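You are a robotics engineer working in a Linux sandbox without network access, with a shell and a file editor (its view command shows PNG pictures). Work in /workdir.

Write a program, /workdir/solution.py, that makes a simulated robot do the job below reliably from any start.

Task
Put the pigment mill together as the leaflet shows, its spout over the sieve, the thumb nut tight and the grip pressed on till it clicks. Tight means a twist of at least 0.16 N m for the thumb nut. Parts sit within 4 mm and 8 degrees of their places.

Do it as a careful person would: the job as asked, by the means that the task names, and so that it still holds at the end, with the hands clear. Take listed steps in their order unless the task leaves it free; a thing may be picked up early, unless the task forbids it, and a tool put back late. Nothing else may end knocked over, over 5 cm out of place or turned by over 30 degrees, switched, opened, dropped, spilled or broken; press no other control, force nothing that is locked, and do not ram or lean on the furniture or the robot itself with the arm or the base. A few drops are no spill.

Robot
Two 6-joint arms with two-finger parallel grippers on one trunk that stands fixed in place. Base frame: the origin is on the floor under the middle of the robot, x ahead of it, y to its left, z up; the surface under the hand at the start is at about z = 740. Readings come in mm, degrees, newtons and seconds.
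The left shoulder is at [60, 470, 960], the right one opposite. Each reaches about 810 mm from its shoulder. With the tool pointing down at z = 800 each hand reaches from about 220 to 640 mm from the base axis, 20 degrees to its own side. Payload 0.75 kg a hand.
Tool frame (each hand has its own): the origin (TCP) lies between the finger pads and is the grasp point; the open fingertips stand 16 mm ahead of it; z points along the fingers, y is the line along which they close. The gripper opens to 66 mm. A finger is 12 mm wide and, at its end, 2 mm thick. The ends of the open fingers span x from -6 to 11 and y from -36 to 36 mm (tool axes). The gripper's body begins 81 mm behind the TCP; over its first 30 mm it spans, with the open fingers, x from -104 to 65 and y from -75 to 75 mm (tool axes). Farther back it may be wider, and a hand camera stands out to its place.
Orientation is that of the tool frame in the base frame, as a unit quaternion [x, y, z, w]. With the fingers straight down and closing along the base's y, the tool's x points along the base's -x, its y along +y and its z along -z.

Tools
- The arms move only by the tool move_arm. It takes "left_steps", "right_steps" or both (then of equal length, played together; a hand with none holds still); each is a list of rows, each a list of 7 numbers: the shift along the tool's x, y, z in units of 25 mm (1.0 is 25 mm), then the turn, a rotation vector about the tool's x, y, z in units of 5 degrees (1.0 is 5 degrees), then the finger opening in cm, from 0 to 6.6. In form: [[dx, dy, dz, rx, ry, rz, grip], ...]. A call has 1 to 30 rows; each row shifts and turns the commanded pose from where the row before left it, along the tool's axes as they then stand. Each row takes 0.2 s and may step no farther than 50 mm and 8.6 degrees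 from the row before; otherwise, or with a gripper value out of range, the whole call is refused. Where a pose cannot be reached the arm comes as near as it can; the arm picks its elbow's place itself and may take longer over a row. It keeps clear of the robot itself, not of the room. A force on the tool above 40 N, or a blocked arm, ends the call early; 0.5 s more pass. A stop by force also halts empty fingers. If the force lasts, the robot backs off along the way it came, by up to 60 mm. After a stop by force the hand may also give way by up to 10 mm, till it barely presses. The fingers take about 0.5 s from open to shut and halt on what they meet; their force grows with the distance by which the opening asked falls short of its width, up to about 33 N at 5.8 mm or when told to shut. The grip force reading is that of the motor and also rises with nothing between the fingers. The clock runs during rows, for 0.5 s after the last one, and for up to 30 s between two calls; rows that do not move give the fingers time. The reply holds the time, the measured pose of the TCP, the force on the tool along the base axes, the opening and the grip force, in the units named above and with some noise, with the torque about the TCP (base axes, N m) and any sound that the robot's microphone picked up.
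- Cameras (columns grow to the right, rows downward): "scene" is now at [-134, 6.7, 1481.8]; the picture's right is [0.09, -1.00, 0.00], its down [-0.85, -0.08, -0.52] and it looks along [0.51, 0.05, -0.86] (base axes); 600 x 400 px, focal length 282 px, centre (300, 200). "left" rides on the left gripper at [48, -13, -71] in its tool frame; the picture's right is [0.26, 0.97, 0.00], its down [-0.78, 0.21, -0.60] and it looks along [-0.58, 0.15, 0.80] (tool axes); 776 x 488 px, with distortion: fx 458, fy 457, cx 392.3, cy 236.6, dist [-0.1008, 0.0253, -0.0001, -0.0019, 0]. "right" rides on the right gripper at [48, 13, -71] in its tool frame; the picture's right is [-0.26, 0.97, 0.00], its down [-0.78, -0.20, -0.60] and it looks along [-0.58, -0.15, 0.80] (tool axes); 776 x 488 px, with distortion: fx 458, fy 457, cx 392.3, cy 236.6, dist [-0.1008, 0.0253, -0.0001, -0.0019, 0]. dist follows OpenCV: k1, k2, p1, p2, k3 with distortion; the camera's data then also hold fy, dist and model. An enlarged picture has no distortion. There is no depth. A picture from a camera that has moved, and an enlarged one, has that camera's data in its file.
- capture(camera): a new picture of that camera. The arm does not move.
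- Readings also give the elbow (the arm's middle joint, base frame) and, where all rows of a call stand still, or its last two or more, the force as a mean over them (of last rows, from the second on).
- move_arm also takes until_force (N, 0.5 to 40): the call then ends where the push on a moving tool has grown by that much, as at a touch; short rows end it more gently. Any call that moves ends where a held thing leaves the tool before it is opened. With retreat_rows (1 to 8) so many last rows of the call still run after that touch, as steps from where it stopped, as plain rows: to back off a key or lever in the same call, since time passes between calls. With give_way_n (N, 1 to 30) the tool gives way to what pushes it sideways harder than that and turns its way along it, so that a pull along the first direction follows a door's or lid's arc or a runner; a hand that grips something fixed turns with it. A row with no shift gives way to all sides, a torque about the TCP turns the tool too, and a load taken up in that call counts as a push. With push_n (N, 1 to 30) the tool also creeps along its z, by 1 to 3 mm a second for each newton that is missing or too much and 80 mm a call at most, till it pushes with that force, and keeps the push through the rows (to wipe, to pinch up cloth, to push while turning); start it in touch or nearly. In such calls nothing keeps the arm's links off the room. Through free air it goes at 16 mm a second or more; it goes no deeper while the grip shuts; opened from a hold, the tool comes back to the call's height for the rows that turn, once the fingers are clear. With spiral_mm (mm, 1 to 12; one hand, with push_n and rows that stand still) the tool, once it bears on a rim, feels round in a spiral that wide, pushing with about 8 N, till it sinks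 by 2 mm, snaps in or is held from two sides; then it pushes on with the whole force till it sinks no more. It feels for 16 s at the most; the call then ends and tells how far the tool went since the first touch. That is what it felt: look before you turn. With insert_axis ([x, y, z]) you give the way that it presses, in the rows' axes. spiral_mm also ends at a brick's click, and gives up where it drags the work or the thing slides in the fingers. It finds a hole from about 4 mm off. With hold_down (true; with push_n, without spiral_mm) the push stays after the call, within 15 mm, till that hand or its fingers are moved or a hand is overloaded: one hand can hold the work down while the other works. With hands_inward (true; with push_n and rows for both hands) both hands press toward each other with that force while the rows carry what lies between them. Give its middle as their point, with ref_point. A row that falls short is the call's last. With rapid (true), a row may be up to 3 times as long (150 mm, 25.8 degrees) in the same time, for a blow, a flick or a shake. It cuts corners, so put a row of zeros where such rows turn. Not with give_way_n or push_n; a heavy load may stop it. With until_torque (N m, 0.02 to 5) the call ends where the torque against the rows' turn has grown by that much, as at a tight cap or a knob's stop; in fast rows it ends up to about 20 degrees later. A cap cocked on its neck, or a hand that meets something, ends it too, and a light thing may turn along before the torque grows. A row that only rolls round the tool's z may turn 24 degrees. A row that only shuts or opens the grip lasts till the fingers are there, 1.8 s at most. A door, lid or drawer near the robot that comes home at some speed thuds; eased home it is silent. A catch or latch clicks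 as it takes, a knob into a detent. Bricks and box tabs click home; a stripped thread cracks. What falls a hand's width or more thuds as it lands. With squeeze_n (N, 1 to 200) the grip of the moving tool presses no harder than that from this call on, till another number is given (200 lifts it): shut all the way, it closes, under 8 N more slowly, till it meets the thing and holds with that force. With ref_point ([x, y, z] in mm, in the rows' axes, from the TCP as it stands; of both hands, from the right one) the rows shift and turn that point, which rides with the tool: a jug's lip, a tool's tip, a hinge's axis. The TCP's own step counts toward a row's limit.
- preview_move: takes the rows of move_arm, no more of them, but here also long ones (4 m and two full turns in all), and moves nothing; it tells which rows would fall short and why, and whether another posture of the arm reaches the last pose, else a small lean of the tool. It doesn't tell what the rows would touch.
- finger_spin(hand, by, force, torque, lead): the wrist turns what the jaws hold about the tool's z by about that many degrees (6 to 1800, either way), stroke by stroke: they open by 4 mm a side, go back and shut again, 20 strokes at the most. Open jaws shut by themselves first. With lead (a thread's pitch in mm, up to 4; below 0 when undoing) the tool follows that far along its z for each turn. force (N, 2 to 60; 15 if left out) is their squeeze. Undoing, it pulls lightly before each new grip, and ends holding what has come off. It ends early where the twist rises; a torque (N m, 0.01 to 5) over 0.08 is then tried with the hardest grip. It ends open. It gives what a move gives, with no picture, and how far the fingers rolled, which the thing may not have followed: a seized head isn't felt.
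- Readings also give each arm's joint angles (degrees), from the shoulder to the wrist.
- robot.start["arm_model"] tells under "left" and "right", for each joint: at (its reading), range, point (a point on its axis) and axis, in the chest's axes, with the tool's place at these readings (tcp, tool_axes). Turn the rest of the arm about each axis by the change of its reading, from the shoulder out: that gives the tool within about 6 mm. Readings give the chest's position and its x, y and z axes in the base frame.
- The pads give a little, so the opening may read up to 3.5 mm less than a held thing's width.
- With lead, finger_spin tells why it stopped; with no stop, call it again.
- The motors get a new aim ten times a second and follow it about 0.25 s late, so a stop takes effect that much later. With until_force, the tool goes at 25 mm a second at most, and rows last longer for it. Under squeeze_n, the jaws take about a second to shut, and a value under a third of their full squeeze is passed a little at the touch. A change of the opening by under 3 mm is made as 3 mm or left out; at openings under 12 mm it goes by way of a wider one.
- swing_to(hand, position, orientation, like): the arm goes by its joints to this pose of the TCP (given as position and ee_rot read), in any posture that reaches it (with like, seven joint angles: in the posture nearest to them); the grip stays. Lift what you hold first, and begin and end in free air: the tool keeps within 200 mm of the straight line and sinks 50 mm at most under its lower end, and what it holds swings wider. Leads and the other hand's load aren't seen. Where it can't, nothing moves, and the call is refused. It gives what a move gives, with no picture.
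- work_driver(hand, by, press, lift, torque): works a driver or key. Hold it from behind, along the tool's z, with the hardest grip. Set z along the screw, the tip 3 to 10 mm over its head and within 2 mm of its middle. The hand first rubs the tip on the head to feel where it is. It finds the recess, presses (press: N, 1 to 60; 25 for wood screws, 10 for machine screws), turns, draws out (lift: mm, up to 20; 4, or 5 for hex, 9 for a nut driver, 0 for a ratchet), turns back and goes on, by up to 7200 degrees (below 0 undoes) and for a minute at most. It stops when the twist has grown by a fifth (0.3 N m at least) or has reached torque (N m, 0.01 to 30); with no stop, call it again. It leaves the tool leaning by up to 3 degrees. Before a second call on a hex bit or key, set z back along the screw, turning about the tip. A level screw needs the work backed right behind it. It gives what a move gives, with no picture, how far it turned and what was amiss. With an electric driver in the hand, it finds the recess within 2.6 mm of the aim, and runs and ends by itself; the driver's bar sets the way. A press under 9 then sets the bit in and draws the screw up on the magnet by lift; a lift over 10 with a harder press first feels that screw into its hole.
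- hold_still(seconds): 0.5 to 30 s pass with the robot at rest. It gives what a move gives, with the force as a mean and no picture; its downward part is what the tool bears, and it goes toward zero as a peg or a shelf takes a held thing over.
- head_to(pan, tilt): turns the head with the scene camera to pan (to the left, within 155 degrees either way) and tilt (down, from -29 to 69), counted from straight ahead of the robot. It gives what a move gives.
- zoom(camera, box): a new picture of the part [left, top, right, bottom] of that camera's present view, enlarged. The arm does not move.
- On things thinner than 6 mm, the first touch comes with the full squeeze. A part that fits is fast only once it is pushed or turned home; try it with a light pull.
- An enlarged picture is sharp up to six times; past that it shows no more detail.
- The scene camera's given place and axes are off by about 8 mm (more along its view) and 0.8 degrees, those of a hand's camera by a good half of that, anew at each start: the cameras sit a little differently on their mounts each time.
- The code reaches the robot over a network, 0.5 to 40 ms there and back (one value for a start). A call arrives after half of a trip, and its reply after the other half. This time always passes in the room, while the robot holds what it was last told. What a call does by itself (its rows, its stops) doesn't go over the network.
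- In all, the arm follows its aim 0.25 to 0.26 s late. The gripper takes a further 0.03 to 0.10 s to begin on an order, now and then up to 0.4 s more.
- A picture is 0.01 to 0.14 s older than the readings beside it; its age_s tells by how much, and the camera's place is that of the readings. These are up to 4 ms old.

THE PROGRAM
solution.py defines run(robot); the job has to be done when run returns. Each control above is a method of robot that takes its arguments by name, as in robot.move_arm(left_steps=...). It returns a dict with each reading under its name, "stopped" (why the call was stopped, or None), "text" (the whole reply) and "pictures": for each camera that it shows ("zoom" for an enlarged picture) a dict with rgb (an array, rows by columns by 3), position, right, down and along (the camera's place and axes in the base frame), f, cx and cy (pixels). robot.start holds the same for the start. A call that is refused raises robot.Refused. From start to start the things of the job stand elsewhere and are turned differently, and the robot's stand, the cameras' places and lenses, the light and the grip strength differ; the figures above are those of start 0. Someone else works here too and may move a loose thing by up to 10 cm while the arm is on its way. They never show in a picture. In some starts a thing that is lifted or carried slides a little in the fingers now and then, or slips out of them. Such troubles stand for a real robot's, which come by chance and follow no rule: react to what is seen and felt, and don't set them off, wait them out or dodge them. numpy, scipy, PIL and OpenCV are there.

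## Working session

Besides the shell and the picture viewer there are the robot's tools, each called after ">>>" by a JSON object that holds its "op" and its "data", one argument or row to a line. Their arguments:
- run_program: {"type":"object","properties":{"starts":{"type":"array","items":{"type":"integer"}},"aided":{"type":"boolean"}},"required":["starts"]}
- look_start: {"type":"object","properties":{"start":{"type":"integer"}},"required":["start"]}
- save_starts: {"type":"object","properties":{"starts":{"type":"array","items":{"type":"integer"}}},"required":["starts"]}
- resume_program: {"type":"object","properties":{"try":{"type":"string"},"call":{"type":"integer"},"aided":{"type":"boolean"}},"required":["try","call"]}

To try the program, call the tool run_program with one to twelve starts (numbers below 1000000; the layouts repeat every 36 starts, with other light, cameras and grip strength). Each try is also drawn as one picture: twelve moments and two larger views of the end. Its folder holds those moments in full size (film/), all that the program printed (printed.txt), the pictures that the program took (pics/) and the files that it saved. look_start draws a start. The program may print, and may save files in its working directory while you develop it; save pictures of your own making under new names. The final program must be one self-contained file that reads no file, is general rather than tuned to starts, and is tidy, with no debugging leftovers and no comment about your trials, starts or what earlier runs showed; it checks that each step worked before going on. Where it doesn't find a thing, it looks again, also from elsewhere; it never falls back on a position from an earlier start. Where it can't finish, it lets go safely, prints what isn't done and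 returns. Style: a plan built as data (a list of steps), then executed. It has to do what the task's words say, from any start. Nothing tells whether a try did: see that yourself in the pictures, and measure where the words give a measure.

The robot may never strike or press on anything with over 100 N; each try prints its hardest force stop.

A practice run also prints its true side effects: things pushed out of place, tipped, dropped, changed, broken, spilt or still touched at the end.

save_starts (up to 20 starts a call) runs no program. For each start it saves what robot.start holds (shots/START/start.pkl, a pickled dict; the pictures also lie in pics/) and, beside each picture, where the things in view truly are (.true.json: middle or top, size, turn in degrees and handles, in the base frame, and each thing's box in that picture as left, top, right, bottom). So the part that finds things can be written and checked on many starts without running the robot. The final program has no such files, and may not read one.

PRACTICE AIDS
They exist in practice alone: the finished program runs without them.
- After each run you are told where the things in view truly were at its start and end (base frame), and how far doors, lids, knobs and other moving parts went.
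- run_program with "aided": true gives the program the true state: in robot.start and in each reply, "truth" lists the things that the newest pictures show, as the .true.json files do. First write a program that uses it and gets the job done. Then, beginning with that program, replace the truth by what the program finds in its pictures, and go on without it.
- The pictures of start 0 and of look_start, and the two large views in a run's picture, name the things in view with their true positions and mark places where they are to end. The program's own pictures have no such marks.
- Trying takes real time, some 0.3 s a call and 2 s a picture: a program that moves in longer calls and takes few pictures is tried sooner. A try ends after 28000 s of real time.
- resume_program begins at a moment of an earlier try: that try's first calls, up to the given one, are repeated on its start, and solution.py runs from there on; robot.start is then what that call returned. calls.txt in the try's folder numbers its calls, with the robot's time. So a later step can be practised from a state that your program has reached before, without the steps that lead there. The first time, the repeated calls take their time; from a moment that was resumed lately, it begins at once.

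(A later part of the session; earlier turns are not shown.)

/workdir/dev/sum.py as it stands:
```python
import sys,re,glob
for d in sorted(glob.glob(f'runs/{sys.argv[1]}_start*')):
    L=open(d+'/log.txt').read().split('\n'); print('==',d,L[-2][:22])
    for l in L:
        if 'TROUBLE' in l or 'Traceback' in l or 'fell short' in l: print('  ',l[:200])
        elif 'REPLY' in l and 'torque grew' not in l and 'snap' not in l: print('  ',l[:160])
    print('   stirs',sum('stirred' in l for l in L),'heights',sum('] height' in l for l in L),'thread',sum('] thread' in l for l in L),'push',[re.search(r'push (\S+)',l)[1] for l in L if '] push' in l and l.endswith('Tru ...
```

>>> {"op": "run_program", "data": {
  "starts": [36,39,48,49,50,51,52,54,38,79],
  "aided": true
}}

```text
start 36: the program ran to its end; ended at 1077 s after 660 calls; force stops 0; side effects: none; picture: runs/026_start36/film.png
truly, at the start (base frame, mm): china cup middle [609.0, -310.0, 764.0], turned -23.0 degrees; brass sieve middle [334.0, -283.0, 762.0], turned -4.0 degrees; copper pan middle [576.0, 361.0, 763.0], turned -155.0 degrees; grey bed stone middle [401.0, 375.0, 768.0], turned -9.0 degrees; red runner stone middle [392.0, 284.0, 769.0], turned -3.0 degrees; crank arm middle [539.0, -253.0, 780.0], turned -90.0 degrees; brass collar middle [399.0, 147.0, 759.0], turned 20.0 degrees; thumb nut middle [385.0, -376.0, 760.0], turned 138.0 degrees; wooden grip middle [285.0, -219.0, 761.0], turned 146.0 degrees; mill stand middle [474.0, 0.0, 835.0], turned -90.0 degrees; mill work board middle [444.0, 5.0, 751.0], turned -90.0 degrees; blue work t-shirt middle [482.0, 552.0, 784.0], its own corners (two of the hem, then the upper outer ends) [[576.0, 560.0, 744.0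], [472.0, 533.0, 742.0], [563.0, 681.0, 752.0], [551.0, 493.0, 741.0]], the middle of its top edge [372.0, 584.0, 744.0], 12% lying open
truly, at the end (base frame, mm): china cup middle [473.0, -46.0, 781.0], turned 68.0 degrees; brass sieve middle [473.0, -45.0, 801.0], turned -108.0 degrees; copper pan middle [473.0, 28.0, 833.0], turned -90.0 degrees; grey bed stone middle [473.0, 41.0, 843.0], turned 90.0 degrees; red runner stone middle [473.0, 42.0, 876.0], turned 91.0 degrees; crank arm middle [474.0, 58.0, 901.0], turned -90.0 degrees; brass collar middle [472.0, 42.0, 902.0], turned -53.0 degrees; thumb nut middle [473.0, 41.0, 917.0], turned 41.0 degrees; wooden grip middle [474.0, 120.0, 920.0], turned 76.0 degrees; blue work t-shirt middle [482.0, 552.0, 783.0], its own corners (two of the hem, then the upper outer ends) [[576.0, 560.0, 743.0], [472.0, 533.0, 742.0], [562.0, 682.0, 752.0], [551.0, 493.0, 741.0]], the middle of its top edge [372.0, 584.0, 744.0], 12% lying open
Could not put the runner stone on the bed stone: the left arm was stopped: stopped in row 10 (left hand): the held thing left the tool; the commanded pose is now the measured one.
The mill is put together.

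start 39: the program ran to its end; ended at 1172 s after 682 calls; force stops 0; side effects: none; picture: runs/026_start39/film.png
truly, at the start (base frame, mm): china cup middle [350.0, 1.0, 769.0], turned -25.0 degrees; brass sieve middle [280.0, 130.0, 757.0], turned -163.0 degrees; copper pan middle [550.0, 522.0, 763.0], turned 9.0 degrees; grey bed stone middle [356.0, 554.0, 768.0], turned 87.0 degrees; red runner stone middle [416.0, 409.0, 769.0], turned 172.0 degrees; crank arm middle [539.0, -103.0, 780.0], turned -90.0 degrees; brass collar middle [434.0, 515.0, 759.0], turned 0.0 degrees; thumb nut middle [361.0, 87.0, 760.0], turned 35.0 degrees; wooden grip middle [310.0, -169.0, 765.0], turned -110.0 degrees; mill work board middle [444.0, 155.0, 751.0], turned -90.0 degrees; mill stand middle [474.0, 150.0, 835.0], turned -90.0 degrees
truly, at the end (base frame, mm): china cup middle [477.0, 100.0, 781.0], turned -55.0 degrees; brass sieve middle [477.0, 100.0, 801.0], turned 16.0 degrees; copper pan middle [476.0, 175.0, 833.0], turned -90.0 degrees; grey bed stone middle [475.0, 188.0, 843.0], turned 1.0 degrees; red runner stone middle [477.0, 188.0, 876.0], turned -2.0 degrees; crank arm middle [477.0, 205.0, 901.0], turned -90.0 degrees; brass collar middle [477.0, 189.0, 902.0], turned 55.0 degrees; thumb nut middle [476.0, 189.0, 917.0], turned 52.0 degrees; wooden grip middle [476.0, 267.0, 920.0], turned 137.0 degrees
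The mill is put together.

start 48: the program ran to its end; ended at 1203 s after 827 calls; force stops 0; side effects: none; picture: runs/026_start48/film.png
truly, at the start (base frame, mm): china cup middle [364.0, -381.0, 769.0], turned 28.0 degrees; brass sieve middle [328.0, -241.0, 762.0], turned 28.0 degrees; copper pan middle [569.0, 347.0, 763.0], turned -28.0 degrees; grey bed stone middle [394.0, 375.0, 768.0], turned -80.0 degrees; red runner stone middle [397.0, 242.0, 769.0], turned -108.0 degrees; crank arm middle [539.0, -253.0, 780.0], turned -90.0 degrees; brass collar middle [406.0, 148.0, 759.0], turned -26.0 degrees; thumb nut middle [278.0, -386.0, 755.0], turned 91.0 degrees; wooden grip middle [474.0, -214.0, 765.0], turned -132.0 degrees; mill stand middle [474.0, 0.0, 835.0], turned -90.0 degrees; mill work board middle [444.0, 5.0, 751.0], turned -90.0 degrees; mill leaflet middle [728.0, 39.0, 873.0], turned -92.0 degrees; blue work t-shirt middle [482.0, 553.0, 784.0], its own corners (two of the hem, then the upper outer ends) [[576.0, 561.0, 744.0], [471.0, 534.0, 742.0], [563.0, 681.0, 752.0], [551.0, 493.0, 741.0]], the middle of its top edge [372.0, 584.0, 744.0], 12% lying open
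truly, at the end (base frame, mm): china cup middle [473.0, -48.0, 781.0], turned -75.0 degrees; brass sieve middle [473.0, -47.0, 801.0], turned -96.0 degrees; copper pan middle [473.0, 29.0, 833.0], turned -90.0 degrees; grey bed stone middle [473.0, 41.0, 843.0], turned -180.0 degrees; red runner stone middle [473.0, 41.0, 876.0], turned -179.0 degrees; crank arm middle [473.0, 58.0, 901.0], turned -90.0 degrees; brass collar middle [474.0, 41.0, 902.0], turned -113.0 degrees; thumb nut middle [474.0, 41.0, 917.0], turned 128.0 degrees; wooden grip middle [473.0, 119.0, 920.0], turned -133.0 degrees; blue work t-shirt middle [482.0, 553.0, 784.0], its own corners (two of the hem, then the upper outer ends) [[576.0, 561.0, 744.0], [471.0, 534.0, 742.0], [563.0, 681.0, 752.0], [551.0, 493.0, 741.0]], the middle of its top edge [372.0, 584.0, 744.0], 12% lying open
Could not put the cup into the ring: the cup is not seen in the hand.
Could not put the cup into the ring: the cup does not sit in its place.
The mill is put together.

start 49: the program ran to its end; ended at 1080 s after 682 calls; force stops 0; side effects: none; picture: runs/026_start49/film.png
truly, at the start (base frame, mm): china cup middle [318.0, -202.0, 769.0], turned -153.0 degrees; brass sieve middle [307.0, 10.0, 762.0], turned -121.0 degrees; copper pan middle [507.0, 254.0, 763.0], turned 105.0 degrees; grey bed stone middle [388.0, 370.0, 768.0], turned 5.0 degrees; red runner stone middle [357.0, 230.0, 769.0], turned 116.0 degrees; crank arm middle [539.0, -253.0, 780.0], turned -90.0 degrees; brass collar middle [344.0, 145.0, 759.0], turned -165.0 degrees; thumb nut middle [314.0, -86.0, 760.0], turned 107.0 degrees; wooden grip middle [442.0, -378.0, 765.0], turned -107.0 degrees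; mill stand middle [474.0, 0.0, 835.0], turned -90.0 degrees; mill work board middle [444.0, 5.0, 751.0], turned -90.0 degrees
truly, at the end (base frame, mm): china cup middle [475.0, -49.0, 781.0], turned -78.0 degrees; brass sieve middle [475.0, -49.0, 801.0], turned -92.0 degrees; copper pan middle [475.0, 27.0, 833.0], turned -90.0 degrees; grey bed stone middle [474.0, 41.0, 843.0], turned -90.0 degrees; red runner stone middle [474.0, 40.0, 876.0], turned -179.0 degrees; crank arm middle [474.0, 56.0, 901.0], turned -89.0 degrees; brass collar middle [474.0, 40.0, 902.0], turned 73.0 degrees; thumb nut middle [474.0, 40.0, 917.0], turned -94.0 degrees; wooden grip middle [474.0, 118.0, 920.0], turned 38.0 degrees; blue work t-shirt middle [482.0, 552.0, 784.0], its own corners (two of the hem, then the upper outer ends) [[576.0, 560.0, 744.0], [472.0, 533.0, 742.0], [563.0, 681.0, 752.0], [551.0, 493.0, 741.0]], the middle of its top edge [372.0, 584.0, 744.0], 12% lying open
The mill is put together.

start 50: the program ran to its end; ended at 994 s after 728 calls; force stops 0; side effects: none; picture: runs/026_start50/film.png
truly, at the start (base frame, mm): china cup middle [444.0, -264.0, 769.0], turned 77.0 degrees; brass sieve middle [347.0, -99.0, 762.0], turned 97.0 degrees; copper pan middle [557.0, 377.0, 763.0], turned -164.0 degrees; grey bed stone middle [405.0, 328.0, 768.0], turned 31.0 degrees; red runner stone middle [418.0, 220.0, 769.0], turned -65.0 degrees; crank arm middle [539.0, -203.0, 780.0], turned -90.0 degrees; brass collar middle [345.0, 468.0, 753.0], turned -32.0 degrees; thumb nut middle [300.0, -218.0, 760.0], turned 94.0 degrees; wooden grip middle [335.0, -352.0, 761.0], turned -98.0 degrees; mill stand middle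 [474.0, 50.0, 835.0], turned -90.0 degrees; mill work board middle [444.0, 55.0, 751.0], turned -90.0 degrees; blue work t-shirt middle [482.0, 602.0, 784.0], its own corners (two of the hem, then the upper outer ends) [[576.0, 610.0, 744.0], [472.0, 583.0, 742.0], [563.0, 731.0, 752.0], [551.0, 543.0, 741.0]], the middle of its top edge [372.0, 634.0, 744.0], 12% lying open
truly, at the end (base frame, mm): china cup middle [476.0, 2.0, 781.0], turned -116.0 degrees; brass sieve middle [476.0, 3.0, 801.0], turned 22.0 degrees; copper pan middle [475.0, 77.0, 833.0], turned -90.0 degrees; grey bed stone middle [475.0, 89.0, 843.0], turned 0.0 degrees; red runner stone middle [475.0, 90.0, 876.0], turned 1.0 degrees; crank arm middle [475.0, 107.0, 901.0], turned -89.0 degrees; brass collar middle [475.0, 90.0, 902.0], turned 160.0 degrees; thumb nut middle [474.0, 90.0, 925.0], turned -10.0 degrees; wooden grip middle [331.0, -6.0, 765.0], turned -170.0 degrees
Could not screw the thumb nut tight: the left arm cannot reach that.
Could not screw the thumb nut tight: the left arm cannot reach that.
Could not screw the thumb nut tight: the left arm cannot reach that.
Could not screw the thumb nut tight: the left arm cannot reach that.
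Could not screw the thumb nut tight: the left arm cannot reach that.
Could not screw the thumb nut tight: the thumb nut is nowhere to be seen.
Could not screw the thumb nut tight: the left arm cannot reach that.
Could not screw the thumb nut tight: the thumb nut is nowhere to be seen.
Could not screw the thumb nut tight: the left arm cannot reach that.
Not done: screw the thumb nut tight; press the grip on till it clicks; take the hands away.

start 51: the program ran to its end; ended at 847 s after 560 calls; force stops 0; side effects: none; picture: runs/026_start51/film.png
truly, at the start (base frame, mm): china cup middle [454.0, -272.0, 769.0], turned -76.0 degrees; brass sieve middle [442.0, -177.0, 762.0], turned 40.0 degrees; copper pan middle [565.0, 352.0, 763.0], turned 70.0 degrees; grey bed stone middle [371.0, 292.0, 768.0], turned -170.0 degrees; red runner stone middle [546.0, 186.0, 769.0], turned 177.0 degrees; crank arm middle [539.0, -253.0, 780.0], turned -90.0 degrees; brass collar middle [458.0, 190.0, 759.0], turned -15.0 degrees; thumb nut middle [342.0, 17.0, 760.0], turned -16.0 degrees; wooden grip middle [487.0, -384.0, 765.0], turned 82.0 degrees; mill stand middle [474.0, 0.0, 835.0], turned -90.0 degrees; mill work board middle [444.0, 5.0, 751.0], turned -90.0 degrees
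truly, at the end (base frame, mm): china cup middle [476.0, -49.0, 781.0], turned 166.0 degrees; brass sieve middle [476.0, -49.0, 801.0], turned -50.0 degrees; copper pan middle [476.0, 25.0, 833.0], turned -90.0 degrees; grey bed stone middle [476.0, 38.0, 843.0], turned -90.0 degrees; red runner stone middle [475.0, 38.0, 876.0], turned -179.0 degrees; crank arm middle [476.0, 55.0, 901.0], turned -89.0 degrees; brass collar middle [476.0, 38.0, 902.0], turned 44.0 degrees; thumb nut middle [475.0, 39.0, 921.0], turned 24.0 degrees; wooden grip middle [337.0, -54.0, 765.0], turned 33.0 degrees; mill stand middle [475.0, -1.0, 835.0], turned -90.0 degrees; mill work board middle [444.0, 5.0, 751.0], turned -90.0 degrees; mill leaflet middle [733.0, 8.0, 873.0], turned -84.0 degrees
Could not screw the thumb nut tight: the left arm fell short.
Not done: screw the thumb nut tight; press the grip on till it clicks; take the hands away.

start 52: the program ran to its end; ended at 848 s after 715 calls; force stops 0; side effects: none; picture: runs/026_start52/film.png
truly, at the start (base frame, mm): china cup middle [331.0, -330.0, 769.0], turned 43.0 degrees; brass sieve middle [301.0, -53.0, 762.0], turned -88.0 degrees; copper pan middle [519.0, 357.0, 763.0], turned -90.0 degrees; grey bed stone middle [388.0, 327.0, 768.0], turned 104.0 degrees; red runner stone middle [625.0, 322.0, 757.0], turned 146.0 degrees; crank arm middle [539.0, -203.0, 780.0], turned -90.0 degrees; brass collar middle [523.0, 194.0, 759.0], turned 127.0 degrees; thumb nut middle [566.0, 90.0, 760.0], turned 119.0 degrees; wooden grip middle [244.0, -105.0, 753.0], turned -33.0 degrees; mill stand middle [474.0, 50.0, 835.0], turned -90.0 degrees; mill work board middle [444.0,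 55.0, 751.0], turned -90.0 degrees; mill leaflet middle [710.0, 39.0, 873.0], turned -89.0 degrees
truly, at the end (base frame, mm): china cup middle [473.0, 2.0, 781.0], turned -77.0 degrees; brass sieve middle [473.0, 2.0, 801.0], turned -166.0 degrees; copper pan middle [475.0, 77.0, 833.0], turned -90.0 degrees; grey bed stone middle [474.0, 89.0, 843.0], turned -180.0 degrees; red runner stone middle [475.0, 90.0, 876.0], turned 90.0 degrees; crank arm middle [475.0, 105.0, 901.0], turned -90.0 degrees; brass collar middle [475.0, 90.0, 902.0], turned 142.0 degrees; thumb nut middle [474.0, 90.0, 925.0], turned 36.0 degrees; wooden grip middle [334.0, 37.0, 765.0], turned 178.0 degrees
Could not screw the thumb nut tight: the left arm cannot reach that.
Could not screw the thumb nut tight: the left arm cannot reach that.
Could not screw the thumb nut tight: the left arm cannot reach that.
Could not screw the thumb nut tight: the left arm cannot reach that.
Could not screw the thumb nut tight: the left arm cannot reach that.
Could not screw the thumb nut tight: the left arm cannot reach that.
Could not screw the thumb nut tight: the left arm cannot reach that.
Could not screw the thumb nut tight: the left arm cannot reach that.
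Could not screw the thumb nut tight: the left arm cannot reach that.
Not done: screw the thumb nut tight; press the grip on till it clicks; take the hands away.

start 54: the program ran to its end; ended at 1104 s after 720 calls; force stops 0; side effects: none; picture: runs/026_start54/film.png
truly, at the start (base frame, mm): china cup middle [394.0, -352.0, 769.0], turned -166.0 degrees; brass sieve middle [400.0, -91.0, 762.0], turned -92.0 degrees; copper pan middle [647.0, 357.0, 763.0], turned 53.0 degrees; grey bed stone middle [403.0, 403.0, 768.0], turned 168.0 degrees; red runner stone middle [446.0, 313.0, 769.0], turned -115.0 degrees; crank arm middle [589.0, -253.0, 780.0], turned -90.0 degrees; brass collar middle [523.0, 376.0, 759.0], turned 18.0 degrees; thumb nut middle [372.0, -215.0, 760.0], turned -120.0 degrees; wooden grip middle [387.0, -159.0, 765.0], turned 49.0 degrees; mill stand middle [524.0, 0.0, 835.0], turned -90.0 degrees; mill work board middle [494.0, 5.0, 751.0], turned -90.0 degrees; blue work t-shirt middle [532.0, 552.0, 784.0], its own corners (two of the hem, then the upper outer ends) [[626.0, 560.0, 744.0], [522.0, 533.0, 742.0], [613.0, 681.0, 752.0], [601.0, 493.0, 741.0]], the middle of its top edge [422.0, 584.0, 744.0], 12% lying open
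truly, at the end (base frame, mm): china cup middle [525.0, -47.0, 781.0], turned -71.0 degrees; brass sieve middle [526.0, -47.0, 801.0], turned -78.0 degrees; copper pan middle [526.0, 27.0, 833.0], turned -90.0 degrees; grey bed stone middle [526.0, 39.0, 843.0], turned 90.0 degrees; red runner stone middle [525.0, 39.0, 876.0], turned -180.0 degrees; crank arm middle [526.0, 56.0, 901.0], turned -90.0 degrees; brass collar middle [525.0, 40.0, 902.0], turned -85.0 degrees; thumb nut middle [525.0, 40.0, 917.0], turned -54.0 degrees; wooden grip middle [525.0, 118.0, 920.0], turned 82.0 degrees
Could not put the cup into the ring: the cup is not seen in the hand.
The mill is put together.

start 38: the program ran to its end; ended at 1174 s after 693 calls; force stops 0; side effects: none; picture: runs/026_start38/film.png
truly, at the start (base frame, mm): china cup middle [380.0, -162.0, 769.0], turned -105.0 degrees; brass sieve middle [333.0, -89.0, 758.0], turned -87.0 degrees; copper pan middle [601.0, 373.0, 763.0], turned 158.0 degrees; grey bed stone middle [407.0, 337.0, 768.0], turned -175.0 degrees; red runner stone middle [468.0, 420.0, 765.0], turned 98.0 degrees; crank arm middle [589.0, -253.0, 780.0], turned -90.0 degrees; brass collar middle [413.0, 240.0, 759.0], turned -107.0 degrees; thumb nut middle [451.0, -269.0, 760.0], turned 36.0 degrees; wooden grip middle [444.0, -149.0, 765.0], turned 160.0 degrees; mill work board middle [494.0, 5.0, 751.0], turned -90.0 degrees; mill stand middle [524.0, 0.0, 835.0], turned -90.0 degrees; blue work t-shirt middle [532.0, 552.0, 784.0], its own corners (two of the hem, then the upper outer ends) [[626.0, 560.0, 744.0], [522.0, 533.0, 742.0], [613.0, 681.0, 752.0], [601.0, 493.0, 741.0]], the middle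 of its top edge [422.0, 584.0, 744.0], 12% lying open
truly, at the end (base frame, mm): china cup middle [526.0, -47.0, 781.0], turned 1.0 degrees; brass sieve middle [525.0, -47.0, 801.0], turned 123.0 degrees; copper pan middle [525.0, 28.0, 833.0], turned -89.0 degrees; grey bed stone middle [525.0, 40.0, 843.0], turned 90.0 degrees; red runner stone middle [525.0, 40.0, 876.0], turned 0.0 degrees; crank arm middle [525.0, 57.0, 901.0], turned -90.0 degrees; brass collar middle [524.0, 41.0, 902.0], turned 148.0 degrees; thumb nut middle [524.0, 40.0, 917.0], turned -146.0 degrees; wooden grip middle [525.0, 119.0, 920.0], turned 82.0 degrees
The mill is put together.

start 79: the program ran to its end; ended at 1081 s after 641 calls; force stops 0; side effects: none; picture: runs/026_start79/film.png
truly, at the start (base frame, mm): china cup middle [660.0, -228.0, 764.0], turned -75.0 degrees; brass sieve middle [381.0, 52.0, 762.0], turned -63.0 degrees; copper pan middle [593.0, 343.0, 763.0], turned 175.0 degrees; grey bed stone middle [568.0, 242.0, 768.0], turned -180.0 degrees; red runner stone middle [427.0, 207.0, 769.0], turned 149.0 degrees; crank arm middle [589.0, -203.0, 780.0], turned -90.0 degrees; brass collar middle [449.0, 292.0, 759.0], turned -100.0 degrees; thumb nut middle [417.0, -34.0, 760.0], turned 53.0 degrees; wooden grip middle [324.0, -133.0, 757.0], turned 132.0 degrees; mill stand middle [524.0, 50.0, 835.0], turned -90.0 degrees; mill work board middle [494.0, 55.0, 751.0], turned -90.0 degrees; blue work t-shirt middle [532.0, 603.0, 784.0], its own corners (two of the hem, then the upper outer ends) [[626.0, 611.0, 744.0], [521.0, 584.0, 742.0], [612.0, 731.0, 752.0], [601.0, 543.0, 741.0]], the middle of its top edge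 [422.0, 634.0, 744.0], 12% lying open
truly, at the end (base frame, mm): china cup middle [526.0, 3.0, 781.0], turned 1.0 degrees; brass sieve middle [527.0, 4.0, 801.0], turned -12.0 degrees; copper pan middle [526.0, 77.0, 833.0], turned -89.0 degrees; grey bed stone middle [525.0, 90.0, 843.0], turned -90.0 degrees; red runner stone middle [526.0, 89.0, 876.0], turned 91.0 degrees; crank arm middle [526.0, 106.0, 901.0], turned -89.0 degrees; brass collar middle [525.0, 89.0, 902.0], turned 140.0 degrees; thumb nut middle [525.0, 90.0, 917.0], turned -169.0 degrees; wooden grip middle [525.0, 167.0, 920.0], turned -60.0 degrees
The mill is put together.
```

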